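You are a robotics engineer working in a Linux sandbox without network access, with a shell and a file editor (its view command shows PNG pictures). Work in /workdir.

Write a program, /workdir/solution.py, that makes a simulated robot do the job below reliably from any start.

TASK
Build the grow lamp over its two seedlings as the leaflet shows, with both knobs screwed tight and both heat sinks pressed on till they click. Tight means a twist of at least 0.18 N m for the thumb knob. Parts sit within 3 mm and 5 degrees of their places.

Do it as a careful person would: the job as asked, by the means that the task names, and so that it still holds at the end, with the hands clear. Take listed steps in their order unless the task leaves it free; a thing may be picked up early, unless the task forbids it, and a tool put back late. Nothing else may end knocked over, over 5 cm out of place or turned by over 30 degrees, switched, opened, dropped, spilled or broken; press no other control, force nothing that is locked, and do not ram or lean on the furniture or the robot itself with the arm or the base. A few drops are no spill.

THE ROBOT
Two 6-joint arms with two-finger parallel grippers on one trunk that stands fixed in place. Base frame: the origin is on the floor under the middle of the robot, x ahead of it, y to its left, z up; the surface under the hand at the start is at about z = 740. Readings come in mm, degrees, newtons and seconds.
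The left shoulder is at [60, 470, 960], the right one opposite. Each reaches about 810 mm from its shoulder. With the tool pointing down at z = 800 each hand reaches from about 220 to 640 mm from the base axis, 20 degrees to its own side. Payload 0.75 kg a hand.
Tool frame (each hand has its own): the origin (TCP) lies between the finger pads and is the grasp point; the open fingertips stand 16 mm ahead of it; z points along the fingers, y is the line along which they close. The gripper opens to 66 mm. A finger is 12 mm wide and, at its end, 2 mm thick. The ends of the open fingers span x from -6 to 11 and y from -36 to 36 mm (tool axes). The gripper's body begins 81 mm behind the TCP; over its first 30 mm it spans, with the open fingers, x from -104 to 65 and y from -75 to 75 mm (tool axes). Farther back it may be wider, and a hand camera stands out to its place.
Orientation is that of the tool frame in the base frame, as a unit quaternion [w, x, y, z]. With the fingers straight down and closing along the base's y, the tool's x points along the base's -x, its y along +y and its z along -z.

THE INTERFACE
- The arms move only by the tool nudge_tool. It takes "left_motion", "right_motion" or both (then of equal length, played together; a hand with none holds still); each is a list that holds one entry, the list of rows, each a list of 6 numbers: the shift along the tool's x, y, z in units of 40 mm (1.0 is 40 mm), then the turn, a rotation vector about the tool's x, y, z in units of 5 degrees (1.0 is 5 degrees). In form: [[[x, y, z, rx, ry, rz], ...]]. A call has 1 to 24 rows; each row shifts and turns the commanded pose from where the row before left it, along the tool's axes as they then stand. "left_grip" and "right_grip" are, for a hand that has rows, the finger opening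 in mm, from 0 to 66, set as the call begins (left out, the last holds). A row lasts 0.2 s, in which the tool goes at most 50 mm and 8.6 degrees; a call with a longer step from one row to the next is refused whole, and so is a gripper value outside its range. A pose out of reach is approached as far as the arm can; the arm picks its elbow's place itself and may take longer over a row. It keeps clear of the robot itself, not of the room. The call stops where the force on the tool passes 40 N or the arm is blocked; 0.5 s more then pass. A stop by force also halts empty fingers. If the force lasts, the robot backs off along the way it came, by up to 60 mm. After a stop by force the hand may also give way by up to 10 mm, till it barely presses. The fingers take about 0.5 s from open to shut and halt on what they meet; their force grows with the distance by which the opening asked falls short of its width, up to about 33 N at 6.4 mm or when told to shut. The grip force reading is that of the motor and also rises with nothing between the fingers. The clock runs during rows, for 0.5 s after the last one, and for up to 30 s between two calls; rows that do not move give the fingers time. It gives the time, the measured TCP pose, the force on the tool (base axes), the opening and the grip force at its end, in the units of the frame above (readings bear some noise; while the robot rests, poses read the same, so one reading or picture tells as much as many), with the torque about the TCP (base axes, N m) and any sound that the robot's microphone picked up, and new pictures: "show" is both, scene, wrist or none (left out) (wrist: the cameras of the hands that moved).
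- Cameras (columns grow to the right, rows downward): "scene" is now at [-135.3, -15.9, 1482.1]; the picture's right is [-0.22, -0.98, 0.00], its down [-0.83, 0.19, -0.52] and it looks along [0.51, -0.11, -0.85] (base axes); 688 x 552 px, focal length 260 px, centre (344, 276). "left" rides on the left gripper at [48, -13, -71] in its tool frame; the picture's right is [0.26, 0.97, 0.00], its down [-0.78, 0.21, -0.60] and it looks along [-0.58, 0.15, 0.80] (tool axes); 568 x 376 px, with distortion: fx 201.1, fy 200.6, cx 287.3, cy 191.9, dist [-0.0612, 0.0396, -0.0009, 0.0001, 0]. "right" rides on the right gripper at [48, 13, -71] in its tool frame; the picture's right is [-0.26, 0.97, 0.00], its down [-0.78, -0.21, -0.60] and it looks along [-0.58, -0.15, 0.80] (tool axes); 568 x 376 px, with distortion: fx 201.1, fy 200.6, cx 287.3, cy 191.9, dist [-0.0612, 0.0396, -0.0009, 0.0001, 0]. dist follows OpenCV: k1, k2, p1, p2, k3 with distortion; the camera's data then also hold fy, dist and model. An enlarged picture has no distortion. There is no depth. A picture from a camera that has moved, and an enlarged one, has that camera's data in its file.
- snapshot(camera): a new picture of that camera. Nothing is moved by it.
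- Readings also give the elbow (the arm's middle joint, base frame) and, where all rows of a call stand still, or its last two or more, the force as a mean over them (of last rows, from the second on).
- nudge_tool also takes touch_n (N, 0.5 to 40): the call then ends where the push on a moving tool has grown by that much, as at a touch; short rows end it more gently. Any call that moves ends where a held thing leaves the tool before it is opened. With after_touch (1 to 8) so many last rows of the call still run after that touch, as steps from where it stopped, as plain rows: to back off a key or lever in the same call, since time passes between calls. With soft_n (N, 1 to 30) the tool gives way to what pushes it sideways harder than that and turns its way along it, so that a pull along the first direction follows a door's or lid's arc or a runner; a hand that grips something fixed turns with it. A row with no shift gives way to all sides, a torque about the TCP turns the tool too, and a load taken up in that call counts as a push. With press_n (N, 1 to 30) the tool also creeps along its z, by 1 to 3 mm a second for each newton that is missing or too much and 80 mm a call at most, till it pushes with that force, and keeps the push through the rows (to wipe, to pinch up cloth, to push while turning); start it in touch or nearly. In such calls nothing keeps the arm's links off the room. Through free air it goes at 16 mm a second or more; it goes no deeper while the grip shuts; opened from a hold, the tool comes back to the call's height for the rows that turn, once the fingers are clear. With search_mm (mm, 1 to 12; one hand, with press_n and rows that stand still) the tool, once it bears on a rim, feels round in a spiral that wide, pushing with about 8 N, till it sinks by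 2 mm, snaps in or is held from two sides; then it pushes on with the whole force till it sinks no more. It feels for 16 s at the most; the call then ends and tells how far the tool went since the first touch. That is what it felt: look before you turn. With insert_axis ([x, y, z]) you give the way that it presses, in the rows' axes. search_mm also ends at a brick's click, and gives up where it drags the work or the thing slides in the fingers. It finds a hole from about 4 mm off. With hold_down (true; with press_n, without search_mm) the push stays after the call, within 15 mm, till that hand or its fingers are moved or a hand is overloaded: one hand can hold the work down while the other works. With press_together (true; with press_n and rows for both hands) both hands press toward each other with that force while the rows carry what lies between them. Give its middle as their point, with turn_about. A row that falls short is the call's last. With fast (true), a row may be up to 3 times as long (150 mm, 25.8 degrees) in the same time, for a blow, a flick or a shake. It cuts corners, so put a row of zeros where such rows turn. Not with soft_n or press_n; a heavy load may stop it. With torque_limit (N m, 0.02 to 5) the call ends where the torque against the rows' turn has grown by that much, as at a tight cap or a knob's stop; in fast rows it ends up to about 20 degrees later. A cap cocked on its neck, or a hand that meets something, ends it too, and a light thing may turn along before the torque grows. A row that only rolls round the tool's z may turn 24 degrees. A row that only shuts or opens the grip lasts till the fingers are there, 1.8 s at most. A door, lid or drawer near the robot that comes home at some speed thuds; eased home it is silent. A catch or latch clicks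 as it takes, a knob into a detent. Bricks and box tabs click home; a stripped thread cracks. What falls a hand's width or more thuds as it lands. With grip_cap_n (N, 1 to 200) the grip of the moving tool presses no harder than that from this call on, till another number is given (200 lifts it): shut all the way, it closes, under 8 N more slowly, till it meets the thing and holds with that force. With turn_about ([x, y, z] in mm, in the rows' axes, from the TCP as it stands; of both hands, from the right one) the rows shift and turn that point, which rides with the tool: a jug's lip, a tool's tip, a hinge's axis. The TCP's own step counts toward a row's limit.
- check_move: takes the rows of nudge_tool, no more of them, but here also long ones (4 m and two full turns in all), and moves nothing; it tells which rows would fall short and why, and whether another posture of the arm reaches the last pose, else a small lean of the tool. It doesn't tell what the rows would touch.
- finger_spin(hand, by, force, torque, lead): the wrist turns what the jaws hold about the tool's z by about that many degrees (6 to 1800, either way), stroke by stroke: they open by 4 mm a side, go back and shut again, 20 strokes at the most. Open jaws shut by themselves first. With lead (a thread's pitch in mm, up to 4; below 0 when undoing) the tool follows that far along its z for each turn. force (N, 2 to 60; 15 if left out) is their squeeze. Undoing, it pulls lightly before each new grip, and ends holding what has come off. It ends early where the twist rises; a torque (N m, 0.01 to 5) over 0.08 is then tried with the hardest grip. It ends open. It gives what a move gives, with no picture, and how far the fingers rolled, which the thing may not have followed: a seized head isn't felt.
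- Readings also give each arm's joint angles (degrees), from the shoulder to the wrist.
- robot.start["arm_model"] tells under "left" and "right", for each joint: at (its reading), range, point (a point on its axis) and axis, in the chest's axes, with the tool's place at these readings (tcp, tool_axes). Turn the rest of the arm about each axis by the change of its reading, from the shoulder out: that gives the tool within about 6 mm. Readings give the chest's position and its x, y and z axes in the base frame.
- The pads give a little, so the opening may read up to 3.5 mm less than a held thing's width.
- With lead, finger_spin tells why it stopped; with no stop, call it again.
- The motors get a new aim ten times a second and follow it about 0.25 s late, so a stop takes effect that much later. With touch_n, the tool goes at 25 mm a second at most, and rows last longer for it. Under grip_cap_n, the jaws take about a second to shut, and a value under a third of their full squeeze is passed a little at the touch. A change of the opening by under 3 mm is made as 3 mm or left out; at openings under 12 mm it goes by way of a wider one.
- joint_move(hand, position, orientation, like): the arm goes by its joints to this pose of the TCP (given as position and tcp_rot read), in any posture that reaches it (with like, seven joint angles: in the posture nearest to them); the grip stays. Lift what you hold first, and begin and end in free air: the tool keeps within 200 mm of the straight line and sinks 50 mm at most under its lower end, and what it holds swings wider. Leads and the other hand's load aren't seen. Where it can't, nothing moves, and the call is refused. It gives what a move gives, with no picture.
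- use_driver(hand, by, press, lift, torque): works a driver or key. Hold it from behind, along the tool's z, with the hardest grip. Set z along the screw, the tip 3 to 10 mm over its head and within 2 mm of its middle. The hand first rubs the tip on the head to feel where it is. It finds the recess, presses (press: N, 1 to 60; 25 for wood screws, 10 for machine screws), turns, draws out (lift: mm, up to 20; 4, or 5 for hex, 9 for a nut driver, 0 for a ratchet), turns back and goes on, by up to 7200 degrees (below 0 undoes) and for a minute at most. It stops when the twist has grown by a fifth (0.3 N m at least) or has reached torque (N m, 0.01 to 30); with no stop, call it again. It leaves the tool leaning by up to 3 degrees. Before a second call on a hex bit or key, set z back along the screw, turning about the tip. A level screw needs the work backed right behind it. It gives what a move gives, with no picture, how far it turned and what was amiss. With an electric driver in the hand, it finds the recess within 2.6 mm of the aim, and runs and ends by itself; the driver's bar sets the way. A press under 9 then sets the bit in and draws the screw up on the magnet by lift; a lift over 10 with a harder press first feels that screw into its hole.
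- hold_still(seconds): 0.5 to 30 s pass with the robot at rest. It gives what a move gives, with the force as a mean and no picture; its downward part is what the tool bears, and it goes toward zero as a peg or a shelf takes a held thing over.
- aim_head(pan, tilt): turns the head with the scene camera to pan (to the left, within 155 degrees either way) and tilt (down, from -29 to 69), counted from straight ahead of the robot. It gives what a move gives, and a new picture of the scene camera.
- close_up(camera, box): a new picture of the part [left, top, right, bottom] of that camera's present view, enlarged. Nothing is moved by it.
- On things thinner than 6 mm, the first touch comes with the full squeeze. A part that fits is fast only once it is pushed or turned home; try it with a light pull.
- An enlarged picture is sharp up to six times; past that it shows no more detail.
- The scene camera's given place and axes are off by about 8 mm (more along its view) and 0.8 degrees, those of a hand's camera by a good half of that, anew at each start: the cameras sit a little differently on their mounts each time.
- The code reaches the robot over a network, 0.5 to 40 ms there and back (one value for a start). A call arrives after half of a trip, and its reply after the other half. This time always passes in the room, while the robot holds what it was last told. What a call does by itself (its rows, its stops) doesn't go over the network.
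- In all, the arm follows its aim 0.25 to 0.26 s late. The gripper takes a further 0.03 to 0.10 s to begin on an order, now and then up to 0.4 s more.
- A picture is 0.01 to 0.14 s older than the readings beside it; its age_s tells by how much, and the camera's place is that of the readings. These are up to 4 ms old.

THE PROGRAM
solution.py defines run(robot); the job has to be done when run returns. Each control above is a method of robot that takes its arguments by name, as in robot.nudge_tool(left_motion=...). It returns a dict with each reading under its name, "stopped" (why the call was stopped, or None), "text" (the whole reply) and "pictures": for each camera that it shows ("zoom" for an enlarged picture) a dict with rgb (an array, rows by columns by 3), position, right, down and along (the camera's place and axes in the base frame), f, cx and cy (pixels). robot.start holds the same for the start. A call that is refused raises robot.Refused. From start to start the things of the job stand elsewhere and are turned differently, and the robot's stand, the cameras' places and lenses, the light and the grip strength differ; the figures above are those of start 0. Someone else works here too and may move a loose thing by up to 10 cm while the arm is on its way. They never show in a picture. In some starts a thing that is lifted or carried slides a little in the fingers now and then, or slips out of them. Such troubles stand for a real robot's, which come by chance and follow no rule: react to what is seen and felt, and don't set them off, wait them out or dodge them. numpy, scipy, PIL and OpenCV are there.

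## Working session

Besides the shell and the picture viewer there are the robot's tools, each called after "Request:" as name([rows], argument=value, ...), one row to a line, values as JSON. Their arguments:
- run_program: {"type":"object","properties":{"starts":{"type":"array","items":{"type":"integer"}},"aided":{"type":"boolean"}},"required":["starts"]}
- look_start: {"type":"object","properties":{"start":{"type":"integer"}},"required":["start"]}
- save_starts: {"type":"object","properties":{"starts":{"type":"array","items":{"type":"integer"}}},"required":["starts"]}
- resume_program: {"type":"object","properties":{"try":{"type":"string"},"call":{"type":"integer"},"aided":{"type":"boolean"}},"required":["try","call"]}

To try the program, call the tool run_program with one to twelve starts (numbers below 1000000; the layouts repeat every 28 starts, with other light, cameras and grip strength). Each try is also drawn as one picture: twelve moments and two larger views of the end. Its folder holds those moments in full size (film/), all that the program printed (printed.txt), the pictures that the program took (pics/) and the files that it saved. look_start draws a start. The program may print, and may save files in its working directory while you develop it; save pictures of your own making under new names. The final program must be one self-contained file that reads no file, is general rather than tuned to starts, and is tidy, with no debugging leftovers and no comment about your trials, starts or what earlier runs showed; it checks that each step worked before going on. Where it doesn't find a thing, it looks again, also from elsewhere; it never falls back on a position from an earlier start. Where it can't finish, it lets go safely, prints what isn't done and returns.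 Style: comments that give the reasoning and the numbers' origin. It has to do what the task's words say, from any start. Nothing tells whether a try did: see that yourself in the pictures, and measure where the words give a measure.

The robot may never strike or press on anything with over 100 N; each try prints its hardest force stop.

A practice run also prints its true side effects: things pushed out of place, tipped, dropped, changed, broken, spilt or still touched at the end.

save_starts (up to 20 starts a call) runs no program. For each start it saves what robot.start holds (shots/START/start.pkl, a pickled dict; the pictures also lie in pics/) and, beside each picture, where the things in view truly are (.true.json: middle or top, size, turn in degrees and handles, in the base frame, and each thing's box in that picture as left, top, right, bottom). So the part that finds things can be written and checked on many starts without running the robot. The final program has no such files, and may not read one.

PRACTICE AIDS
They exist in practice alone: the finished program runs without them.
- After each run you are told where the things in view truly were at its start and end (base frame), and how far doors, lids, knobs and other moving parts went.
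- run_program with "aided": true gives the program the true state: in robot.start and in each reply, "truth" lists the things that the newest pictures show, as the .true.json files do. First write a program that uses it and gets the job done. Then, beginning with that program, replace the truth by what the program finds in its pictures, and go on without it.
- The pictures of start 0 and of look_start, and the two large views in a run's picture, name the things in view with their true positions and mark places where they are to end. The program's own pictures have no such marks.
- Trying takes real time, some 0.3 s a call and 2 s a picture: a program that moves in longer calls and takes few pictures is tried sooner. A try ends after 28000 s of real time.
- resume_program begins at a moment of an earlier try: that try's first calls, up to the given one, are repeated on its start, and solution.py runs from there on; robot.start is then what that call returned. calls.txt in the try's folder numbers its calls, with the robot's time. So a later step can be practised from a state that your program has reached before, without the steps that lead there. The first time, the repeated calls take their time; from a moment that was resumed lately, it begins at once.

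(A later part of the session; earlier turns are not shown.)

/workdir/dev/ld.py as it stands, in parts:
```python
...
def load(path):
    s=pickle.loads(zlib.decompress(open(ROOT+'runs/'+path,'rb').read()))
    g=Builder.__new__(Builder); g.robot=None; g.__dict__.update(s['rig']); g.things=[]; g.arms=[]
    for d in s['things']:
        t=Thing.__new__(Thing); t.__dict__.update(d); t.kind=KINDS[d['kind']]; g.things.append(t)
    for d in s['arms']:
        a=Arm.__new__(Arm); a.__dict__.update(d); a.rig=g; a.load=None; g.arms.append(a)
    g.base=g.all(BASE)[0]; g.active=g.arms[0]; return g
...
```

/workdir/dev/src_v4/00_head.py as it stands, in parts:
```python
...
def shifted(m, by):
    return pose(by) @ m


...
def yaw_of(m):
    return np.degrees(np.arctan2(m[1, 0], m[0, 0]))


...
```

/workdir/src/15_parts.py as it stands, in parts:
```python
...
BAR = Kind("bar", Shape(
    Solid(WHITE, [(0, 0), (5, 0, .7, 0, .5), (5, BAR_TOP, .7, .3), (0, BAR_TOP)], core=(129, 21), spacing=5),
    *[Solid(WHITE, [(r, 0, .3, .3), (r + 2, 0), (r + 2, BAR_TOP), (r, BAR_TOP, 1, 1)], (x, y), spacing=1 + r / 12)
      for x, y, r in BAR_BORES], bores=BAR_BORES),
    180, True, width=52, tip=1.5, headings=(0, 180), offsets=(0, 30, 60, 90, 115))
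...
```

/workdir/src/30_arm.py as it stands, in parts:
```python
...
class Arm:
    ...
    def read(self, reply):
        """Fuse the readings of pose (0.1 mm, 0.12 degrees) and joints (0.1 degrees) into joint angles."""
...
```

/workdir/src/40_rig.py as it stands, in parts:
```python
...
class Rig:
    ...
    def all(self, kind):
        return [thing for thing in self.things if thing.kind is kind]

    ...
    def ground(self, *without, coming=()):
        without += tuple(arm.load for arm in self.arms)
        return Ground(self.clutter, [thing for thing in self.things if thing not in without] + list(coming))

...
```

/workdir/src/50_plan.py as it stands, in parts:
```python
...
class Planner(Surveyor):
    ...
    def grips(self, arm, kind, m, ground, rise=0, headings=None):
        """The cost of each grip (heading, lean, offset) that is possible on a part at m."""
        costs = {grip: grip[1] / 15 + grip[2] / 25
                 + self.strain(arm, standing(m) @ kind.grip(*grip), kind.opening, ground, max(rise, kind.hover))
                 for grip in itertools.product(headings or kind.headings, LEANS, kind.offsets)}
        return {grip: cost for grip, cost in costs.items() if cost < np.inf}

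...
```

View /workdir/runs/027_start21/film.png

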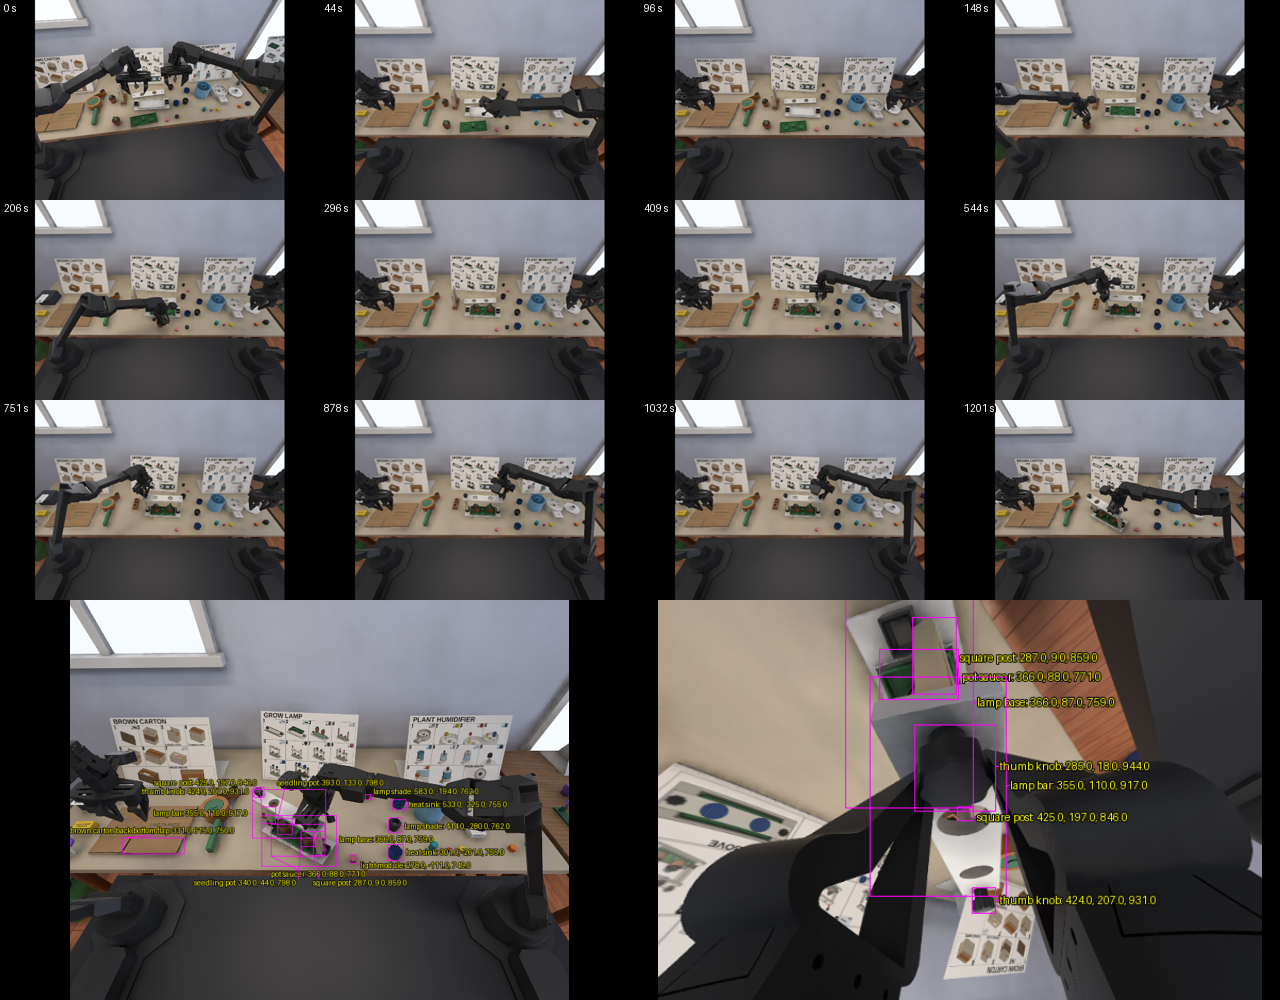

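```bash
cd /workdir && cat src/20_vision.py; cat dev/f1.py
```

```text
# ---------------------------------------------------------------- pictures and outline fitting

SEEN = 0.45  # the share of an outline that must lie on edges; a wrong match gets about 0.3


def camera_pose(picture):
    u, _, v = np.linalg.svd(np.column_stack([picture["right"], picture["down"], picture["along"]]))
    return pose(picture["position"], u @ v)


def jogged(m, step, frame):
    """The pose m moved by a step (shifts, turns) given in that frame of the part."""
    return m @ frame @ pose(step[:3], step[3:]) @ inv(frame)


class View:
    """An enlarged (so undistorted) picture, with the camera's pose and whatever blocks its sight."""

    def __init__(self, picture, camera):
        self.rgb = picture["rgb"]
        self.lab = cv2.cvtColor(self.rgb.astype(np.float32) / 255, cv2.COLOR_RGB2Lab)
        self.f = picture["f"]
        self.middle = np.array([picture["cx"], picture["cy"]]) - 0.5
        self.size = np.array(self.rgb.shape[1::-1])
        self.camera = camera
        self.blocked = np.zeros(self.rgb.shape[:2], np.uint8)

    def pixels(self, points, camera=None):
        seen = apply(inv(self.camera if camera is None else camera), points)
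        return self.middle + self.f * seen[..., :2] / np.maximum(seen[..., 2:], 5.0)

    def block(self, corners):
        """Mark the picture of a convex body as not to be trusted."""
        hull = cv2.convexHull(np.clip(self.pixels(corners), -2e4, 2e4).astype(np.int32))
        cv2.fillConvexPoly(self.blocked, hull, 1)

    def open_at(self, uv):
        x, y = np.clip(np.round(uv), 0, self.size - 1).astype(int).T
        return (uv > 3).all(1) & (uv < self.size - 4).all(1) & (self.blocked[y, x] == 0)

    def on_plane(self, uv, height):
        ray = self.camera[:3, :3] @ np.append((np.asarray(uv) - self.middle) / self.f, 1)
        return self.camera[:3, 3] + ray * (height - self.camera[2, 3]) / ray[2]

    def scale(self, point):
        """Pixels per mm at that point."""
        return self.f / max(apply(inv(self.camera), point)[2], 20.0)

    def outline(self, shape, m, others=()):
        """The edges of the shape at pose m that this view shows: samples, pixels, outward normals."""
        eye = self.camera[:3, 3]
        edges = shape.edges(apply(inv(m), eye))
        points = apply(m, edges.at)
        uv = self.pixels(points)
        keep = self.open_at(uv)
        for other, where in others:
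            keep[keep] = ~other.hides(apply(inv(where), points[keep]), apply(inv(where), eye))
        edges, points, uv = edges.only(keep), points[keep], uv[keep]
        along = self.pixels(points + 0.05 * edges.along @ m[:3, :3].T) - uv
        normal = along[:, ::-1] * (1, -1) / (norm(along, axis=1)[:, None] + 1e-9)
        outward = self.pixels(points + 0.05 * edges.out @ m[:3, :3].T) - uv
        return edges, uv, normal * np.where((normal * outward).sum(1) < 0, -1, 1)[:, None]

    def find_edges(self, edges, uv, normal, span):
        """Look span pixels either way along each normal; gives the offsets and strengths of the best steps."""
        steps = np.arange(-span - 2, span + 2.01, 0.5)
        profile = 0
        for aside in (-2, -1, 0, 1, 2):
            at = (uv + aside * normal[:, ::-1] * (1, -1))[:, None] + steps[:, None] * normal[:, None]
            profile = profile + cv2.remap(self.lab, at.astype(np.float32), None, cv2.INTER_LINEAR,
                                          borderMode=cv2.BORDER_REPLICATE) / 5
        change, steps = profile[:, :-4] - profile[:, 4:], steps[2:-2]
        # Against other things a part's colour says which way the step must go; a crease may go either way.
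        strength = np.where(edges.hue.any(1)[:, None], np.maximum((change * edges.hue[:, None]).sum(2), 0),
                            norm(change, axis=2))
        peak = np.zeros(strength.shape, bool)
        peak[:, 1:-1] = (strength[:, 1:-1] >= strength[:, 2:]) & (strength[:, 1:-1] > strength[:, :-2])
        best = np.clip((np.sqrt(strength) * peak * np.exp(-(steps / span) ** 2)).argmax(1), 1, len(steps) - 2)
        a, b, c = (strength[np.arange(len(uv)), best + k] for k in (-1, 0, 1))
        offset = steps[best] + 0.25 * np.clip((a - c) / np.minimum(a - 2 * b + c, -1e-6), -2, 2)
        return offset, b * peak[np.arange(len(uv)), best]

    def search(self, shape, m, extent, others=(), frame=np.eye(4), budget=5000):
        """Try a grid of poses within extent of m (steps as in jogged); gives the best score and pose."""
        edges, uv, normal = self.outline(shape, m, others)
        if len(uv) < 8:
            return 0.0, m
        few = slice(None, None, len(uv) // 160 + 1)
        edges, uv, normal, extent = edges.only(few), uv[few], normal[few], np.array(extent, float)
        # The grid is as fine as the budget allows, and the picture is blurred to match it.
        travel = extent * [np.percentile(norm(self.pixels(apply(jogged(m, d, frame), edges.at)) - uv, axis=1), 80)
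                           for d in np.eye(6)]
        pitch = 1.5
        while np.prod(2 * np.round(travel / pitch) + 1) > budget:
            pitch *= 1.15
        counts = np.round(travel / pitch).astype(int)
        grid = np.array(list(itertools.product(*[np.arange(-n, n + 1) / max(n, 1) for n in counts])))
        moves = grid * extent
        turned = apply(inv(frame), edges.at) @ Rotation.from_rotvec(-moves[:, 3:], degrees=True).as_matrix()
        shrink = max(1.0, pitch / 2)
        small = cv2.resize(cv2.GaussianBlur(self.lab, (0, 0), 0.45 * pitch), None, fx=1 / shrink, fy=1 / shrink)
        gx, gy = (cv2.Sobel(small, cv2.CV_32F, dx, 1 - dx) * pitch / shrink / 6 for dx in (1, 0))
        cells = np.clip((self.pixels(apply(m @ frame, turned + moves[:, None, :3])) + 0.5) / shrink, 0,
                        np.array(small.shape[1::-1]) - 1).astype(int)
        score = np.zeros(len(moves))
        for i, ((c, s), hue, weight) in enumerate(zip(normal, edges.hue, edges.weight)):
            x, y = gx[cells[:, i, 1], cells[:, i, 0]], gy[cells[:, i, 1], cells[:, i, 0]]
            step = np.maximum(-(c * x + s * y) @ hue, 0) if hue.any() else norm(c * x + s * y, axis=1)
            score += weight * np.tanh(np.maximum(step - norm(c * y - s * x, axis=1), 0) / 5)
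        score *= (1 - 0.03 * (grid ** 2).sum(1)) / (edges.weight.sum() + 3)
        best = jogged(m, moves[score.argmax()], frame)
        if pitch > 3.5:
            return self.search(shape, best, extent * np.minimum(1.7 / np.maximum(counts, 1), 0.7), others, frame)
        return score.max(), best


def edge_weights(edges, offset, strength, span):
    """Faint edges and those far off the outline count for little."""
    return edges.weight * np.clip(strength / 8, 0, 1) / (1 + (offset / (0.3 * span)) ** 2) ** 2


def fit(views, shape, start, freedom, spans=(2.5, 1.5, 1.0, 0.7), others=(), prior=None, frame=np.eye(4)):
    """Refine a pose till the shape's edges lie on those in the views.

    freedom is how far the pose may be from the prior (steps as in jogged), spans how far
    edges are sought in each round (mm). Gives the pose, the matched share of the outline and the covariance.
    """
    m, prior, stiffness = start, start if prior is None else prior, np.diag(1 / np.square(freedom, dtype=float))
    for span_mm in spans:
        found = []
        for view in views:
            edges, uv, normal = view.outline(shape, m, others)
            if len(uv):
                span = max(2.0, span_mm * view.scale(m[:3, 3]))
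                offset, strength = view.find_edges(edges, uv, normal, span)
                found.append((view, edges, uv + offset[:, None] * normal, normal, strength, span))
        if not found:
            return m, 0.0, inv(stiffness)
        for _ in range(3):
            drift = inv(prior @ frame) @ m @ frame
            lhs, rhs = stiffness.copy(), -stiffness @ np.r_[drift[:3, 3], turn_of(drift[:3, :3])]
            matched = total = 0
            for view, edges, target, normal, strength, span in found:
                miss = [((view.pixels(apply(jogged(m, d, frame), edges.at)) - target) * normal).sum(1)
                        for d in np.vstack([np.zeros(6), 0.01 * np.eye(6)])]
                slope = (np.column_stack(miss[1:]) - miss[0][:, None]) / 0.01
                # Neighbouring samples err alike, so each is taken as good to half a search span only.
                weight = edge_weights(edges, miss[0], strength, span) / (0.5 * span) ** 2
                lhs += slope.T @ (weight[:, None] * slope)
                rhs -= slope.T @ (weight * miss[0])
                matched += edges.weight[(np.abs(miss[0]) < 0.55 * span) & (strength > 2.5)].sum()
                total += edges.weight.sum()
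            step = np.linalg.solve(lhs, rhs)
            m, share = jogged(m, step, frame), matched / (total + 3)
    return m, share, inv(lhs)



def locate(views, shape, m, extent, freedom, others=(), frame=np.eye(4)):
    """Search the first view within extent of m, then fit in all; gives what fit gives."""
    count = int(np.ceil(extent[5] / 12))  # the outline is worked out anew every 24 degrees
    yaws = (np.arange(count) * 2 + 1 - count) * extent[5] / count if count else [0]
    extent = (*extent[:5], extent[5] / max(count, 1))
    _, start = max((views[0].search(shape, jogged(m, (0, 0, 0, 0, 0, yaw), frame), extent, others, frame)
                    for yaw in yaws), key=lambda found: found[0])
    # The prior keeps the height and tilt that are expected, at the place and turn that were found.
    drift = inv(m @ frame) @ start @ frame
    prior = jogged(m, (*drift[:2, 3], 0, 0, 0, yaw_of(drift)), frame)
    pixel = 1 / views[0].scale(start[:3, 3])
    return fit(views, shape, start, freedom, np.maximum((1.6, 1.1, 0.7, 0.6), np.array((6, 4, 3, 2.5)) * pixel),
               others, prior, frame)
"""Kinematic dry run of the whole job: python3 f1.py [-v] layouts..."""
import sys,pickle,glob,json,time,traceback
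ROOT='/workdir/'
exec(''.join(open(f).read() for f in sorted(glob.glob(ROOT+'src/*.py'))))
np.set_printoptions(precision=1,suppress=True,linewidth=200)
NAMES={'lamp base':BASE,'pot saucer':SAUCER,'lamp bar':BAR,'square post':POST,'seedling pot':POT,'lamp shade':SHADE,'light module':MODULE,'thumb knob':KNOB,'heat sink':SINK,'post holder':HOLDER}
class Fake:
    def __init__(s,n): s.start=pickle.load(open(ROOT+'shots/%d/start.pkl'%n,'rb'))
class S: calls=0; rows=0; out=''; turned=0; ends={}; worst=99; rng=None
def follow(a,path,pace=30.,learn=.6,**o):
    rows=a.paced(path,pace) if pace else path; S.calls+=-(-len(rows)//24); S.rows+=len(rows); who=sys._getframe(1).f_code.co_name
    sl=min(a.slack(a.true_pose(q)) for q in rows)
    if sl<-5 and who!='press': S.out+=' [slack %.0f %s]'%(sl,sys._getframe(2).f_code.co_name)
    y=yaw_of(a.tool); q0=a.q; a.plan=np.array(rows[-1]); a.q=a.plan.copy()
    if who=='stroke' and not learn:
        S.turned+=(y-yaw_of(a.tool))%360
        if S.turned>2160: a.q[5]-=a.sign*2
    if who=='press': a.q=q0; a.rig.snapped=True
    if a.load: a.load.pose=a.tool@a.hold
    a.aim=a.chain(a.q)[2]
def grip(a,opening,force=200,rows=1):
    a.opening=float(opening); a.gap=opening or S.kind.width-1; S.calls+=1; S.rows+=4; return a.gap
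Arm.follow=follow; Arm.grip=grip
class G(Builder):
    def call(s,*a,**k): pass
    def sight(s,arm,t,**k):
        if not t.measured and S.noise: t.pose=upright(t.at+S.rng.normal(0,1,3)*(2,2,0),yaw_of(t.pose)+S.rng.normal(0,2 if t.kind.radius>40 else 8))
        t.measured=True; return True
    def sight_load(s,arm): pass
    def sight_mark(s,*a): return True
    def tap(s,arm,place,tool):
        h=Builder.tap(s,arm,place,tool); return h if not arm.load.kind.thread else 10 if norm((tool@arm.hold-place.pose)[:2,3])>3 else 6.5
    def sits(s,arm,t,place): t.pose=shifted(t.pose,(0,0,place.pose[2,3]-t.at[2])); return True
    def survey(s,near):
        for a in s.arms: s.park(a)
    def forget(s,t):
        if t.kind is KNOB: Builder.forget(s,t)
    def press(s,*a):
        S.out+=' press:%s%d'%(s.best_grip(FINS,a[0].pose,s.ground(a[0]))[1].name[0],s.best_grip(FINS,a[0].pose,s.ground(a[0]))[2][1]); return Builder.press(s,*a)
    def drags(s,*a):
        for o in Builder.drags(s,*a): S.ends[id(o[2])]=o; yield o
    def drag(s,bar,arm,tools):
        m=S.ends[id(tools)][3]; S.out+=' drag:%s%d'%(arm.name[0],10*len(tools)-20); p=bar.pose; Builder.drag(s,bar,arm,tools); bar.pose=m; bar.measured=False
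    def screw(s,arm,place,grip):
        S.turned=0; n=S.calls; r=Builder.screw(s,arm,place,grip); S.out+='/%d'%(S.calls-n); return r
    def pick(s,arm,t,grip):
        S.kind=t.kind; S.out+=' %s:%s%d'%(t.kind.name.split()[-1][:3],arm.name[0],grip[1])+('@%d'%grip[2] if grip[2] else '')
        r=Builder.pick(s,arm,t,grip); S.out+='' if r else '?'; return r
    def put(s,arm,place,grip):
        S.out+='' if place.carrier else '>'; Builder.put(s,arm,place,grip)
    def route(s,arm,goal):
        try: return Builder.route(s,arm,goal)
        except Trouble: S.fail=(s,arm,goal); pickle.dump((arm.name,arm.q,goal),open('/tmp/route.pkl','wb')); raise
    def recover(s): raise RuntimeError
def world(n,seed=0):
    g=G(Fake(n)); T=json.load(open(ROOT+'shots/%d/pics/000_scene.true.json'%n))['things']; S.rng=np.random.default_rng(seed+n); S.noise=seed>0
    g.things=[Thing(NAMES[t['name']],upright((*t['centre'][:2],t['foot_top_z'][0]),t['yaw'])) for t in T if t['name'] in NAMES]
    if not g.all(HOLDER):
        P=g.all(POST); d=P[1].at-P[0].at; g.things.append(Thing(HOLDER,upright((*(P[0].at+d/2)[:2],TABLE),np.degrees(np.arctan2(d[1],d[0]))-90)))
    g.base=B=g.all(BASE)[0]; B.fitted=True; g.clutter,g.table=pickle.load(open(ROOT+'dev/clutter28.pkl','rb'))[n]
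    if S.noise:
        for a in g.arms: a.zero=S.rng.normal(0,1,6)*(.5,.4,.4,1.5,1,1.5)
    return g
if __name__=='__main__':
  seed=int(sys.argv[1])
  for n in map(int,sys.argv[2:]):
    g=world(n,seed); S.calls=S.rows=0; S.out='%2d'%n; t0=time.time()
    if g.missing(): S.out+=' MISSING %s'%[k.name for k in g.missing()]
    try:
        for a in g.arms: g.park(a)
        g.build(); g.withdraw()
    except RuntimeError: S.out+=' XXX'
    except Exception as e: S.out+=' XXX '+(str(e) if isinstance(e,Trouble) else traceback.format_exc())
    print(S.out,'| %d calls %d rows %.0fs'%(S.calls,S.rows,time.time()-t0),flush=True)
```

```bash
cd /workdir && cat src/10_shapes.py; grep -v -E "^\s*[0-9]+\s+[0-9]+\s+(line|glide|grip|piece|fit#)" runs/027_start14/out.txt | cut -c1-170 | grep -v -E "let_go|miss|CHECK|^ \[|^ \.\.\.|plan |-> True" | head -90
```

```text
# ---------------------------------------------------------------- shapes

# In Lab: the direction in which each colour differs from the table and the other parts.
BLACK, WHITE, GREEN, BLUE = (-1, 0, 0), (0.6, 0, -0.8), (-0.3, -0.95, 0), (-0.5, 0, -0.87)
PINK, CLAY, WOOD, STEEL = (0, 0.87, -0.5), (-0.45, 0.85, 0.25), (-0.7, 0.3, 0.65), (0, 0, 0)


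class Edges:
    """Edge samples: place, direction, outward direction, expected colour step, weight."""

    def __init__(self, table):
        self.table = table
        self.at, self.along, self.out, self.hue = (table[:, i:i + 3] for i in (0, 3, 6, 9))
        self.weight = table[:, 12]

    def only(self, keep):
        return Edges(self.table[keep])


class Solid:
    """A profile swept round an upright axis, or round a rectangle of half sizes core.

    The profile runs counter-clockwise in (radius, height). Each point carries the weight of its ring of
    edges where that is an outline and where it is a crease, and that of the side edges up to the next point.
    lobes is the height of eight waves round it; bevel is how much its rounded corners lack.
    """

    def __init__(self, hue, profile, at=(0, 0), core=None, spacing=2.5, lobes=0.0, bevel=0.0):
        self.hue, self.at, self.core = hue, np.array([*at, 0.0]), core
        self.spacing, self.lobes, self.bevel = spacing, lobes, bevel
        self.profile = np.array([[*point, 0, 0, 0][:5] for point in profile], float)
        self.corner = self.profile[:, :2].min(0) - 0.2
        cells = np.round((self.profile[:, :2] - self.corner) * 10).astype(np.int32)
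        filled = cv2.fillPoly(np.zeros(cells.max(0)[::-1] + 3, np.uint8), [cells], 1)
        self.filled = cv2.erode(filled, np.ones((3, 3), np.uint8)) > 0
        self.hull = np.vstack([self.ring(r, z)[0] + self.at for r, z in self.profile[:, :2] if r > 0])

    def radius(self, points):
        x, y = points[..., 0] - self.at[0], points[..., 1] - self.at[1]
        if self.core is None:
            return np.hypot(x, y) - (self.lobes and self.lobes * np.cos(8 * np.arctan2(y, x)))
        return np.maximum(np.maximum(np.abs(x) - self.core[0], np.abs(y) - self.core[1]), 0)

    def contains(self, points):
        rows, columns = self.filled.shape
        r = np.clip((np.maximum(self.radius(points), 0.2) - self.corner[0]) * 10 + 0.5, 0, columns - 1)
        z = np.clip((points[..., 2] - self.corner[1]) * 10 + 0.5, 0, rows - 1)
        return self.filled[z.astype(int), r.astype(int)]

    def ring(self, r, z):
        """Points round the solid and the level outward direction at each."""
        if self.core is None:
            angle = np.linspace(0, 2 * np.pi, max(12, int(2 * np.pi * r / self.spacing)), endpoint=False)
            out = np.column_stack([np.cos(angle), np.sin(angle), 0 * angle])
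            points = (r + self.lobes * np.cos(8 * angle))[:, None] * out + z * UP
            out = np.cross(np.roll(points, -1, 0) - np.roll(points, 1, 0), UP) if self.lobes else out
            return points, out / norm(out, axis=1)[:, None]
        points, outs = [], []
        for axis, sign in itertools.product((0, 1), (-1, 1)):
            half = self.core[1 - axis] + r
            count = max(3, int(2 * half / self.spacing))
            out = np.tile(sign * np.eye(3)[axis], (count, 1))
            points.append((self.core[axis] + r) * out + z * UP
                          + np.outer(np.linspace(-half, half, count + 2)[1:-1], np.eye(3)[1 - axis]))
            outs.append(out)
        return np.vstack(points), np.vstack(outs)

    def edges(self, eye):
        """Rows of edge samples that face the eye; an edge is an outline where only one of its faces does."""
        eye, rows = eye - self.at, [np.zeros((0, 13))]

        def add(points, along, first, second, outline, crease):
            facing = sum(((eye - points) * face).sum(1) > 0 for face in (first, second))
            weight = np.choose(facing, [0, outline, crease])
            rows.append(np.column_stack([points + self.at, along + 0 * points, first + second + 0 * points,
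                                         np.outer(facing == 1, self.hue), weight])[weight > 0])

        run = np.roll(self.profile[:, :2], -1, 0) - self.profile[:, :2]
        normals = run[:, ::-1] * (1, -1) / norm(run, axis=1)[:, None]
        for i, (r, z, outline, crease, side) in enumerate(self.profile):
            (nr, nz), (dr, dz) = normals[i], run[i]
            if outline or crease:
                points, out = self.ring(r, z)
                add(points, np.cross(UP, out), normals[i - 1, 0] * out + normals[i - 1, 1] * UP, nr * out + nz * UP,
                    outline, crease)
            if not side:
                continue
            part = np.linspace(0, 1, max(2, int(norm(run[i]) / self.spacing)) + 2)[1:-1, None]
            if self.core is not None:
                for sx, sy in itertools.product((-1, 1), (-1, 1)):
                    out = np.array([sx, sy, 0])
                    points = out * (*self.core, 0) + (r + part * dr - self.bevel) * out + (z + part * dz) * UP
                    add(points, dr * out + dz * UP, np.array([sx * nr, 0, nz]), np.array([0, sy * nr, nz]), side,
                        0.3 * side)
                continue
            grazing = (r - nz * (eye[2] - z) / nr) / np.hypot(*eye[:2])
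            for sign in (-1, 1) if abs(grazing) < 0.9 else ():
                angle = np.arctan2(eye[1], eye[0]) + sign * np.arccos(grazing)
                out = np.array([np.cos(angle), np.sin(angle), 0])
                row = np.r_[dr * out + dz * UP, nr * out + nz * UP, self.hue, side]
                rows.append(np.column_stack([self.at + (r + part * dr) * out + (z + part * dz) * UP,
                                             np.tile(row, (len(part), 1))]))
        return np.vstack(rows)


class Shape:
    """Solids with upright bores (x, y, radius) through them. The origin is the middle of the foot."""

    def __init__(self, *solids, bores=()):
        self.solids, self.bores = solids, bores
        self.hull = np.vstack([solid.hull for solid in solids])
        self.low, self.high = self.hull.min(0) - 0.5, self.hull.max(0) + 0.5

    def contains(self, points, hue=None):
        inside = np.zeros(points.shape[:-1], bool)
        for solid in self.solids:
            if hue is None or solid.hue == hue:
                inside |= solid.contains(points)
        for x, y, r in self.bores:
            inside &= np.hypot(points[..., 0] - x, points[..., 1] - y) > r + 0.1
        return inside

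    def hides(self, points, eye, hue=None, sign=1):
        """Whether the shape lies on the way from each point to the eye (sign -1: behind the point)."""
        ray = sign * (eye - points) / norm(eye - points, axis=1)[:, None] + 1e-9
        ends = np.sort([(self.low - points) / ray, (self.high - points) / ray], axis=0)
        enter, leave = np.maximum(ends[0].max(1), 0.8), ends[1].min(1)
        hit = enter < leave
        depth = enter[hit, None] + np.outer((leave - enter)[hit], np.linspace(0, 1, 40) ** 1.5)
        hit[hit] = self.contains(points[hit, None] + depth[..., None] * ray[hit, None], hue).any(1)
        return hit

    def edges(self, eye):
        tables = []
        for solid in self.solids:
            edges = Edges(solid.edges(eye))
            # An outline that lies over more of the same colour is only a crease.
            own = edges.hue.any(1) & self.hides(edges.at + 0.5 * edges.out, eye, solid.hue, -1)
            edges.hue[own] = 0
            edges.weight[own] *= 0.4
            tables.append(edges.table)
        edges = Edges(np.vstack(tables))
        return edges.only(~self.hides(edges.at + 0.1 * edges.out, eye))

   9     9 stock#1 gone () new (saucer[359 112 740],bar[602 102 740],post holder[544 314 740],post[575 311 750],post[510 312 750],pot[332 280 740],pot[594 385 740],heat s
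   9     9 calibrate base[492 129 740]
  48    97 stock#2 gone () new (saucer[373 107 740],bar[622  97 740],post holder[560 311 740],post[592 310 750],post[526 311 750],pot[609 384 740],pot[344 276 740],heat s
  48    97 base [500.67 122.6  740.     0.     0.    91.4 ]
  48    97 right [ 0.28  0.17 -0.02 -1.02 -0.48  3.88] [ 1.02 -2.99  2.07 -0.16  0.04  0.09]
  48    97 left [-2.55  0.23 -0.97  6.77  1.6   2.37] [-1.82 -0.17  0.61  0.08  0.01 -0.06]
  48    97 mount saucer place[501 123 754]
  48    97   pick L saucer[373 107 740] (270,0,0)
  55   119   put L place[501 123 754] (270,0,0)
  63   129     tap L place[500 123 755] [501.6 122.4 784.9] -> 0.67
  67   133 make_room (bar[622  97 740]) (pot[502  71 757],pot[499 175 757],post[503   5 755],post[497 241 755]) (post[592 310 750],post[526 311 750],pot[609 384 740],pot[
  67   133   drag bar[622  97 740] L ([628.2 150.5 761. ],[620.6 156.9 761. ],[612.9 163.3 761. ],[605.2 169.7 761. ],[597.6 176.2 761. ])
  78   151     forget bar[622  98 741]
  78   151     survey [597.89 176.4  761.03]
  86   157 mount pot place[496 176 758]
  86   157   pick L pot[344 276 740] (330,0,0)
  93   172   put L place[496 176 758] (240,0,0)
 106   188     tap L place[497 174 760] [495.1 174.6 807.9] -> -3.21
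 110   192 mount pot place[499  70 761]
 110   192   pick L pot[609 384 740] (315,10,0)
 118   205   put L place[499  70 761] (225,10,0)
 132   225     tap L place[501  73 760] [499.1  73.3 809.2] -> -4.19
 136   229 open_up
 136   229 mount post place[497 241 755]
 136   229   pick L post[592 310 750] (270,0,0)
 147   248   put L place[497 241 755] (270,0,0)
 163   267     tap L place[498 240 756] [495.9 238.7 871.2] -> -1.17
 167   271 mount post place[505   4 756]
 167   271   pick L post[526 311 750] (270,30,0)
 174   282   put L place[505   4 756] (180,30,0)
 190   304     tap L place[501   5 755] [500.6   8.4 875.7] -> -1.37
 194   309 mount bar place[500 121 895]
 194   309   pick L bar[606 118 740] (180,15,90)
 202   322   put L place[500 121 895] (180,15,90)
 216   339     tap L place[500 122 895] [496.5 212.9 912.9] -> 24.73
 223   347     tap L place[500 122 895] [495.7 213.8 913. ] -> 24.52
 229   353     tap L place[500 122 895] [496.5 211.9 913. ] -> 22.23
 235   359     tap L place[500 122 895] [497.3 216.1 912.9] -> 25.03
 240   364     tap L place[500 122 895] [494.4 214.7 912.9] -> 25.00
 245   369     tap L place[500 122 895] [498.1 214.  912.7] -> 24.66
 260   387     tap L place[500 122 894] [497.1 215.3 911.6] -> 23.77
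 270   397     tap L place[500 122 894] [497.9 217.2 911.3] -> 1.25
 274   400 mount knob place[497 240 910]
 274   400   pick R knob[557 -92 740] (60,25,0)
 282   422   put R spot[340  60 740] (60,25,0)
 294   436   sits R knob[344  66 741] spot[340  60 740] -> False
 294   436   pick L knob[344  66 741] (315,0,0)
 302   456   put L place[497 240 910] (345,0,0)
 314   472     tap L place[499 239 911] [493.3 240.3 937.3] -> 8.75
 322   480     tap L place[499 239 911] [499.1 238.9 937.2] -> 6.26
 322   480   screw L place[499 239 911] (345,0,0)
 322   480     forget knob[499 239 917]
 417   704     !! nudge_tool stopped in row 9 (left hand): the held thing left the tool; the commanded pose is now the measured one []
 449   758 mount knob place[503   3 905]
 449   758   pick R knob[ 629 -164  740] (30,35,0)
 460   777   put R place[503   3 905] (90,35,0)
 472   791     tap R place[505   7 906] [498.9   2.7 934.5] -> 12.87
 479   798     tap R place[505   7 906] [504.8   2.9 934.6] -> 13.07
 486   806     tap R place[505   7 906] [504.1   3.5 934.6] -> 13.01
 494   815     tap R place[505   7 906] [504.9   1.6 934.6] -> 12.93
 502   824     tap R place[505   7 906] [506.    4.4 934.9] -> 12.82
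 511   834     tap R place[505   7 906] [503.2   2.6 934.9] -> 11.29
 517   840     tap R place[505   7 906] [507.1   0.8 934.6] -> 12.91
 530   853     tap R place[505   7 907] [511.5   2.4 935.8] -> 11.75
 538   862     tap R place[505   7 907] [505.6   1.6 935.8] -> 11.55
 544   867     tap R place[505   7 907] [506.4   2.  935.7] -> 12.00
 553   877     tap R place[505   7 907] [504.6   2.2 935.7] -> 11.93
 561   886     tap R place[505   7 907] [506.2   0.1 935.7] -> 11.91
 568   893     tap R place[505   7 907] [506.3   3.4 936. ] -> 11.80
 578   904     tap R place[505   7 907] [503.7   0.6 936. ] -> 9.27
 578   904   screw R place[505   7 907] (90,35,0)
 578   904     forget knob[505   5 916]
 933  1519 mount shade place[500 173 883]
 933  1519   pick R shade[ 495 -212  740] (330,5,0)
 936  1528     forget shade[ 495 -212  740]
 936  1528     survey [ 495.01 -212.32  740.  ]
 944  1534   -> False
 944  1534   pick R shade[ 416 -216  740] (30,0,0)
 951  1548   put R spot[340  40 740] (60,0,0)
 962  1561   pick L shade[340  41 741] (270,0,0)
 970  1579   put L place[500 173 883] (225,0,0)
 983  1595     tap L place[500 174 883] [498.9 173.8 924.7] -> -0.13
 987  1598 mount shade place[501  70 882]
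 987  1598   pick R shade[627 -97 740] (30,40,0)
 997  1619   put R place[501  70 882] (330,40,0)
1008  1631     tap R place[502  68 883] [498.3  62.8 926.8] -> -0.26
1012  1634 mount light module place[500 174 920]
1012  1634   pick L light module[325 348 740] (345,0,0)
1020  1650   put L place[500 174 920] (285,0,0)
1030  1662     tap L place[500 173 920] [499.4 172.7 944.1] -> -0.29
```

```bash
cd /workdir && cat dev/slides.py dev/ld.py dev/sm.sh dev/show.py; ls runs | tr '\n' ' '; grep -l "slipped out" runs/*/out.txt; grep -h "left the tool" runs/*/out.txt | cut -c1-160
```

```text
import re,sys,glob
# slides: large corrections of sight_load
for f in sorted(sum([glob.glob('/workdir/runs/%s_start*/out.txt'%r) for r in sys.argv[1:]],[])):
    L=open(f).read().split('\n'); held=None; out=[]; n=0
    for l in L:
        m=re.match(r' *(\d+) +(\d+) +put . \w+',l)
        p=re.match(r' *(\d+) +(\d+) +pick . ([a-z ]+)\[',l)
        if p: kind=p[3]; t0=int(p[2])
        if m: held=kind; n+=1
        if re.search(r'let_go|screw|recover',l): held=None
        q=re.match(r' *(\d+) +(\d+) +fit#\d+ ([a-z ]+) ([\d.]+) .* d \[(.*)\]',l)
        if q and q[3]==held and float(q[4])>.6:
            d=[float(x) for x in q[5].split()]
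            if abs(d[2])>3.2 or abs(d[0])>4.5 or abs(d[4])>4: out.append('%s@%s(x%.0f z%.0f r%.0f)'%(held,q[1],d[0],d[2],d[4]))
        if 'left the tool' in l: out.append('DROP %s'%kind)
    print(f.split('/')[3],n,' '.join(out)[:400])
import sys,pickle,glob,zlib,json,time
ROOT='/workdir/'
exec(''.join(open(f).read() for f in sorted(glob.glob(ROOT+'src/*.py'))))
np.set_printoptions(precision=1,suppress=True,linewidth=200)
KINDS={k.name:k for k in (BASE,SAUCER,BAR,POST,POT,SHADE,MODULE,KNOB,SINK,HOLDER)}
def load(path):
    s=pickle.loads(zlib.decompress(open(ROOT+'runs/'+path,'rb').read()))
    g=Builder.__new__(Builder); g.robot=None; g.__dict__.update(s['rig']); g.things=[]; g.arms=[]
    for d in s['things']:
        t=Thing.__new__(Thing); t.__dict__.update(d); t.kind=KINDS[d['kind']]; g.things.append(t)
    for d in s['arms']:
        a=Arm.__new__(Arm); a.__dict__.update(d); a.rig=g; a.load=None; g.arms.append(a)
    g.base=g.all(BASE)[0]; g.active=g.arms[0]; return g
def mapimg(g,name='a',pts=None):
    t=g.ground().tops; im=np.dstack([g.clutter-TABLE,t-TABLE,60*g.table]).clip(0,255).astype(np.uint8)*1
    im=cv2.convertScaleAbs(im,alpha=1.6)
    if pts is not None: im[tuple(cells_of(pts).T)]=(0,255,255)
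    cv2.imwrite(ROOT+'pics/%s.png'%name,cv2.resize(im[::-1,::-1][40:,80:-80],None,fx=2,fy=2,interpolation=cv2.INTER_NEAREST))
def outlook(path):
    d=pickle.load(open(ROOT+'runs/'+path,'rb'))
    v=View(dict(rgb=cv2.imdecode(d['rgb'],1),f=d['f'],cx=d['middle'][0]+.5,cy=d['middle'][1]+.5),d['camera']); v.blocked=cv2.imdecode(d['blocked'],0)
    return Outlook(v),[Thing(KINDS[k],m) for k,m,*_ in d['things']]
NAMES={'lamp base':BASE,'pot saucer':SAUCER,'lamp bar':BAR,'square post':POST,'seedling pot':POT,'lamp shade':SHADE,'light module':MODULE,'thumb knob':KNOB,'heat sink':SINK,'post holder':HOLDER}
def truth(n):
    T=json.load(open(ROOT+'shots/%d/pics/000_scene.true.json'%(n%28)))['things']
    T=[Thing(NAMES[t['name']],upright((*t['centre'][:2],t['foot_top_z'][0]),t['yaw'])) for t in T if t['name'] in NAMES]
    P=[t for t in T if t.kind is POST]
    if len(P)==2 and not any(t.kind is HOLDER for t in T):
        d=P[1].at-P[0].at; T.append(Thing(HOLDER,upright((*(P[0].at+d/2)[:2],TABLE),np.degrees(np.arctan2(d[1],d[0]))-90)))
    return T
def view_of(path):
    d=pickle.load(open(ROOT+'runs/'+path,'rb'))
    v=View(dict(rgb=cv2.imdecode(d['rgb'],1),f=d['f'],cx=d['middle'][0]+.5,cy=d['middle'][1]+.5),d['camera']); v.blocked=cv2.imdecode(d['blocked'],0); return v
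def head_views():
    """start number -> a function giving the raw head view"""
    r={}
    for f in sorted(glob.glob(ROOT+'runs/02[0-5]_start*/stock_1.pkl')+glob.glob(ROOT+'runs/019_start*/stock_1.pkl')): r[int(f.split('start')[1].split('/')[0])]=lambda f=f:view_of(f[len(ROOT)+5:])
    for f in sorted(glob.glob(ROOT+'runs/*_start*/first.pkl')): r[int(f.split('start')[1].split('/')[0])]=lambda f=f:view_of(f[len(ROOT)+5:])
    def old(f):
        pics=pickle.load(open(f,'rb'))['pics']
        for p in pics: p['rgb']=cv2.imdecode(p['rgb'],1)
        F=1100.; pics=[p for p in pics if p['f']>600 and norm(np.array(p['position'])-pics[0]['position'])<1]
        low=np.min([-F/p['f']*np.array([p['cx'],p['cy']]) for p in pics],0); high=np.max([F/p['f']*(np.array(p['rgb'].shape[1::-1])-[p['cx'],p['cy']]) for p in pics],0)
        rgb=np.zeros((*np.ceil(high-low).astype(int)[::-1],3),np.uint8)
        for p in pics:
            k=F/p['f']; o=-low-.5-k*(np.array([p['cx'],p['cy']])-.5)
            cv2.warpAffine(p['rgb'],np.array([[k,0,o[0]],[0,k,o[1]]]),rgb.shape[1::-1],rgb,borderMode=cv2.BORDER_TRANSPARENT)
        return View(dict(pics[0],rgb=rgb,f=F,cx=-low[0],cy=-low[1]),camera_pose(pics[0]))
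    for f in sorted(glob.glob(ROOT+'runs/018_start*/survey.pkl')): r[int(f.split('start')[1].split('/')[0])]=lambda f=f:old(f)
    return r
def bare_rig():
    g=Builder.__new__(Builder); g.arms=[]; g.things=[]; return g
#!/bin/bash
# summary of taps per run
for r in "$@"; do echo "== $r"; awk '/ put /{printf "\n%s %s%s:",$1,$4,$NF} / mount /{printf "\n[%s]",$4} / tap /{printf " %.1f",$NF} /sits.*False/{printf " NOTSIT"} /TROUBLE|heard|!!/{sub(/^ *[0-9]+ +[0-9]+ +/,""); sub(/!! nudge_tool None ..heard: /,""); printf " <%s>",substr($0,1,50)}' /workdir/runs/$r/out.txt | tr -s ' ' | awk '/^\[/{k=$0;next}NF{printf "%s%s; ",k,$0;k=""}' | cut -c1-${W:-1100}; echo; done
# show.py run i j k... : overlays of fits
exec(open('/workdir/dev/base.py').read()); exec(src('15'))
KINDS={k.name:k for k in (BASE,SAUCER,BAR,POST,POT,SHADE,MODULE,KNOB,SINK,HOLDER)}
def rundir(r): return sorted(glob.glob(ROOT+'runs/%s*'%r))[0]
def fits(run): return pickle.load(open(rundir(run)+'/fits.pkl','rb'))
def view_of(d):
    v=View(dict(rgb=cv2.imdecode(d['png'],1),f=d['f'],cx=d['middle'][0]+.5,cy=d['middle'][1]+.5),d['camera']); v.blocked=cv2.imdecode(d['blocked'],0); v.tool=d['tool']; return v
def others_of(d): return [(KINDS[k].shape,m) for k,m in d['others']]
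def picture(d,m=None,label='',crop=False):
    im=draw(view_of(d),[(KINDS[d['kind']].shape,d['result'][0] if m is None else m)],2,.6,others_of(d),crop); cv2.putText(im,label,(5,30),0,1,(0,0,255),2); return im
def grid_sheet(ims,cols=3,w=500,name='a'):
    h=w*376//568; S=np.zeros((-(-len(ims)//cols)*h,cols*w,3),np.uint8)
    for i,im in enumerate(ims):
        s=min(w/im.shape[1],h/im.shape[0]); im=cv2.resize(im,None,fx=s,fy=s,interpolation=cv2.INTER_AREA)[:h,:w]; S[i//cols*h:i//cols*h+im.shape[0],i%cols*w:i%cols*w+im.shape[1]]=im
    cv2.imwrite(ROOT+'pics/%s.png'%name,S)
if __name__=='__main__':
    F=fits(sys.argv[1]); I=list(map(int,sys.argv[2:])); ims=[picture(F[i],label='%d %.2f'%(i,F[i]['result'][1])) for i in I]
    grid_sheet(ims,*((2,720) if len(I)<=4 else (3,500)))
002_start1 004_start0 005_start0 006_start0 006_start28 007_start0 008_start0 009_start1 009_start2 010_start0 011_start0 012_start0 013_start0 014_start0 015_start0 016_start0 017_start0 018_start112 018_start113 018_start114 018_start115 018_start116 018_start117 018_start118 018_start119 018_start120 018_start121 018_start122 018_start123 019_start0 019_start2 019_start3 019_start5 020_start0 021_start0 022_start0 023_start0 023_start2 023_start3 023_start5 024_start0 024_start1 024_start4 024_start5 024_start6 024_start7 024_start8 024_start9 025_start10 025_start11 025_start12 025_start13 025_start14 025_start15 025_start16 025_start17 025_start18 025_start19 025_start20 025_start21 026_start17 026_start22 026_start23 026_start24 026_start25 026_start26 026_start27 027_start14 027_start20 027_start21 027_start27 runs/019_start5/out.txt
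runs/023_start3/out.txt
runs/024_start0/out.txt
runs/024_start6/out.txt
 431   769 !! nudge_tool stopped in row 15 (left hand): the held thing left the tool; the commanded pose is now the measured one ['stopped in row 15 (left hand)
 431   769 TEXT ['stopped in row 15 (left hand): the held thing left the tool; the commanded pose is now the measured one']
 461   806 !! nudge_tool stopped in row 2 (left hand): the held thing left the tool; the commanded pose is now the measured one ['stopped in row 2 (left hand): 
 218   328       !! nudge_tool stopped in row 14 (right hand): the held thing left the tool; the commanded pose is now the measured one ['stopped in row 14 (rig
 172   288     !! nudge_tool stopped in row 8 (left hand): the held thing left the tool; the commanded pose is now the measured one []
 398   557       !! nudge_tool stopped in row 15 (left hand): the held thing left the tool; the commanded pose is now the measured one ['heard: thud, thud']
  61   122     !! nudge_tool stopped in row 5 (left hand): the held thing left the tool; the commanded pose is now the measured one []
 417   704     !! nudge_tool stopped in row 9 (left hand): the held thing left the tool; the commanded pose is now the measured one []
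```

```bash
cd /workdir && python3 dev/slides.py 019 023 024 027; for r in 019_start5 023_start3 024_start0 024_start6; do echo "== $r"; grep -B8 -A12 -m1 "slipped out" runs/$r/out.txt | grep -v -E "fit#" | cut -c1-190; done
```

```text
019_start0 17 
019_start2 8 
019_start3 6 bar@227(x0 z-5 r-0)
019_start5 7 bar@214(x-0 z-9 r-0) DROP bar
023_start0 18 
023_start2 18 bar@315(x0 z-3 r5) light module@751(x-1 z-4 r-0)
023_start3 16 DROP bar bar@209(x0 z0 r5)
023_start5 21 pot@99(x-2 z-5 r0)
024_start0 17 saucer@56(x0 z-4 r-1) bar@226(x-0 z-1 r-5) knob@303(x0 z-6 r0) knob@338(x6 z-1 r1) knob@350(x-0 z-0 r11) DROP knob knob@484(x-0 z-4 r-0) knob@709(x-0 z-3 r0)
024_start1 15 
024_start4 15 bar@244(x-2 z-1 r-8)
024_start5 17 
024_start6 16 DROP saucer
024_start7 16 bar@250(x0 z0 r5)
024_start8 17 
024_start9 3 
027_start14 17 bar@231(x-1 z-0 r-6) bar@262(x-1 z-0 r-6) DROP knob knob@511(x-0 z-0 r-7)
027_start20 7 post@106(x1 z-3 r-0)
027_start21 19 knob@624(x0 z-1 r-5) knob@629(x0 z-0 r-8) knob@634(x0 z0 r8) knob@634(x0 z-0 r9)
027_start27 19 
== 019_start5
 204   313     find_lamp
 217   324     find_lamp
 218   328       !! nudge_tool stopped in row 14 (right hand): the held thing left the tool; the commanded pose is now the measured one ['stopped in row 14 (right hand): the held thing left 
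 218   328       TROUBLE the bar slipped out of the fingers
 218   328   recover
 220   332     line z1073.0 err [ 0.17  0.17 -0.97] [ 0.35 -0.38  0.37] F [-4.0, -0.1, -4.5] 0.0
 221   332     grip (52.0,) 52.1 0.1
 222   334     line z1069.4 err [-0.29 -2.64 -1.42] [-1.27 -0.15  0.14] F [-4.1, 0.2, -5.1] 52.1
 222   334     survey [ 278.89 -444.46 1006.71]
 231   339       stock#3 gone (knob[ 349 -415  740]) new (knob[ 362 -456  740]) missing (bar)
 233   344       stock#4 gone () new () missing (bar)
== 023_start3
 166   279     glide 2 err [-0.1 -0.5 -2.4] [ 0.3  0.1 -0.1]
 167   280     line z761.5 err [ 2.  -0.7  3.4] [-0.1 -0.4  0.2] F [0.2, -1.4, 3.2] 66.0
 168   281     line z757.5 err [ 1.3 -0.7  3.3] [-0.2 -0.3  0.3] F [3.3, -2.4, 2.4] 66.0
 169   282     line z757.5 err [ 0.1 -0.9 -0.9] [-0.2 -0.1 -0.2] F [-7.6, 4.7, 3.7] 66.0
 170   283     grip (0, 200, 4) 51.3 32.7
 171   285     line z786.6 err [-1.5 -1.3 -5.4] [0.2 0.5 0. ] F [4.3, -2.1, -6.9] 51.3
 171   285   put L place[432 104 894] (180,10,0)
 172   288     !! nudge_tool stopped in row 8 (left hand): the held thing left the tool; the commanded pose is now the measured one []
 172   288     TROUBLE the bar slipped out of the fingers
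 172   288   recover
 174   291     line z1068.3 err [-2.1 -2.  -0.9] [ 0.7 -0.2 -0.4] F [2.4, 1.3, -4.8] 66.0
 174   291     survey [553.26 133.04 896.74]
 183   298       stock#5 gone () new (bar[554 131 740]) missing ()
 183   298   plan bar[554 131 740] place[432 104 894] -> (4.79,L,(180,5,0),place[432 104 894],(180,5,0))
 183   298   pick L bar[554 131 740] (180,5,0)
 188   309     glide 2 err [-0.5  0.9 -0.4] [0.2 0.1 0.2]
 189   310     line z761.3 err [-0.1  1.3 -1.7] [-0.   0.1  0.1] F [3.4, -3.0, 3.0] 65.8
 190   311     line z757.3 err [-1.3  1.1 -1. ] [0.2 0.4 0.2] F [-9.3, 5.5, 1.9] 65.8
 191   312     grip (0, 200, 4) 51.3 33.1
 192   314     line z786.2 err [-0.7  0.2 -0.8] [-0.3 -0.3 -0.1] F [2.5, -1.0, -6.7] 51.3
== 024_start0
 384   538   recover
 386   542     grip (60.6,) 60.6 0.1
 387   544     line z1070.4 err [-0.7 -0.5 -1. ] [0.  0.1 0.1] F [0.8, 0.1, -5.2] 60.6
 388   545     line z1069.5 err [-1.2 -0.4 -0.1] [-0.   0.2 -0.1] F [-0.6, 0.9, -5.2] 27.3
 388   545     survey None
 397   550       stock#3 gone () new () missing ()
 397   550     put L spot[300 120 740] (300,0,0)
 398   557       !! nudge_tool stopped in row 15 (left hand): the held thing left the tool; the commanded pose is now the measured one ['heard: thud, thud']
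 398   557       TROUBLE the knob slipped out of the fingers
 398   557   recover
 399   558     !! hold_still None ['heard: thud']
 400   560     line z1067.8 err [-0.9 -0.4  0.6] [ 0.  -0.3  0.2] F [-4.4, 2.0, -6.5] 60.6
 401   562     line z935.8 err [0.8 0.  7.2] [-0.8 -0.5  0. ] F [-1.5, 0.0, -4.8] 0.0
 401   562     survey [313.43 148.75 861.3 ]
 410   568       stock#4 gone () new () missing (knob)
 412   574       stock#5 gone (light module[369 189 740]) new () missing (light module,knob)
== 024_start6
  54   108   plan saucer[315 183 740] place[447 111 754] -> (0.80,L,(270,0,0),place[447 111 754],(270,0,0))
  54   108   pick L saucer[315 183 740] (270,0,0)
  57   116     glide 1 err [-0.2 -0.9  0.2] [ 0.2  0.1 -0.3]
  58   118     line z775.0 err [-0.3  0.3  0.6] [-0.  -0.1  0.1] F [0.4, -1.7, 2.6] 32.0
  59   119     line z771.0 err [-1.8  0.1 -0.7] [0.3 0.1 0.1] F [-1.6, 1.0, 4.0] 32.0
  60   120     grip (0, 200, 4) 11.0 33.1
  61   122     !! nudge_tool stopped in row 5 (left hand): the held thing left the tool; the commanded pose is now the measured one []
  61   122     TROUBLE the saucer slipped out of the fingers
  61   122   recover
  63   125     line z1069.9 err [-0.6  0.  -0.9] [ 0.  -0.1  0. ] F [0.7, 0.6, -5.6] 66.1
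  64   127     line z838.3 err [3.  0.7 5.2] [-0.6 -0.7  0.1] F [-0.3, -1.0, -5.3] 0.0
  64   127     survey [315.47 182.72 769.16]
  73   134       stock#4 gone () new (saucer[316 183 740]) missing ()
  73   134   plan saucer[316 183 740] place[447 111 754] -> (0.80,L,(270,0,0),place[447 111 754],(270,0,0))
  73   134   pick L saucer[316 183 740] (270,0,0)
  76   141     glide 1 err [ 0.3 -0.8  1.1] [-0.1 -0.1 -0.5]
  77   143     line z775.2 err [-0.6  0.3 -0.4] [-0.  -0.1 -0.4] F [0.1, -0.2, 4.1] 32.0
  78   144     line z771.2 err [-1.4  0.4 -0.3] [ 0.1  0.1 -0.4] F [-1.1, 0.4, 2.2] 32.0
  79   145     grip (0, 200, 4) 11.0 33.3
```

```bash
cd /workdir && export OMP_NUM_THREADS=1 && cat > /tmp/t.py <<'E'
exec(open('/workdir/dev/ld.py').read())
g=load('027_start20/cp_5.bin'); bar=g.all(BAR)[0]; print(bar.at,yaw_of(bar.pose))
for dz in (0,-1,-2,-3):
  for dx in (0,1,-3):
    m=shifted(bar.pose,(dx,0,dz)); print(dz,dx,{a.name:sorted((round(c,1),k) for k,c in g.grips(a,BAR,m,g.ground(bar)).items())[:3] for a in g.arms})
E
python3 /tmp/t.py; grep -A3 "pick L bar" runs/027_start20/out.txt | cut -c1-200
```

```text
[610.9  75.7 740. ] 88.63558185550319
0 0 {'right': [], 'left': [(np.float64(8.0), (180, 20, 115)), (np.float64(8.1), (180, 30, 90)), (np.float64(8.4), (180, 25, 115))]}
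0 1 {'right': [], 'left': [(np.float64(8.1), (180, 20, 115)), (np.float64(8.1), (180, 30, 90)), (np.float64(8.4), (180, 25, 115))]}
0 -3 {'right': [], 'left': [(np.float64(7.6), (180, 15, 115)), (np.float64(7.6), (180, 25, 90)), (np.float64(7.9), (180, 20, 115))]}
-1 0 {'right': [], 'left': []}
-1 1 {'right': [], 'left': []}
-1 -3 {'right': [], 'left': [(np.float64(7.6), (180, 15, 115))]}
-2 0 {'right': [], 'left': []}
-2 1 {'right': [], 'left': []}
-2 -3 {'right': [], 'left': []}
-3 0 {'right': [], 'left': []}
-3 1 {'right': [], 'left': []}
-3 -3 {'right': [], 'left': []}
 213   355   pick L bar[611  76 740] (180,20,115)
 216   365     fit#71 bar 0.92 [611.71  74.97 737.8 ] yaw 88.5 tilt 0.2 d [-0.8 -0.8 -2.2  0.2  0.  -0.2]
 216   365   -> False
 216   365   plan bar[612  75 738] place[492  15 895] -> (inf,R,None,place[492  15 895],None)
```

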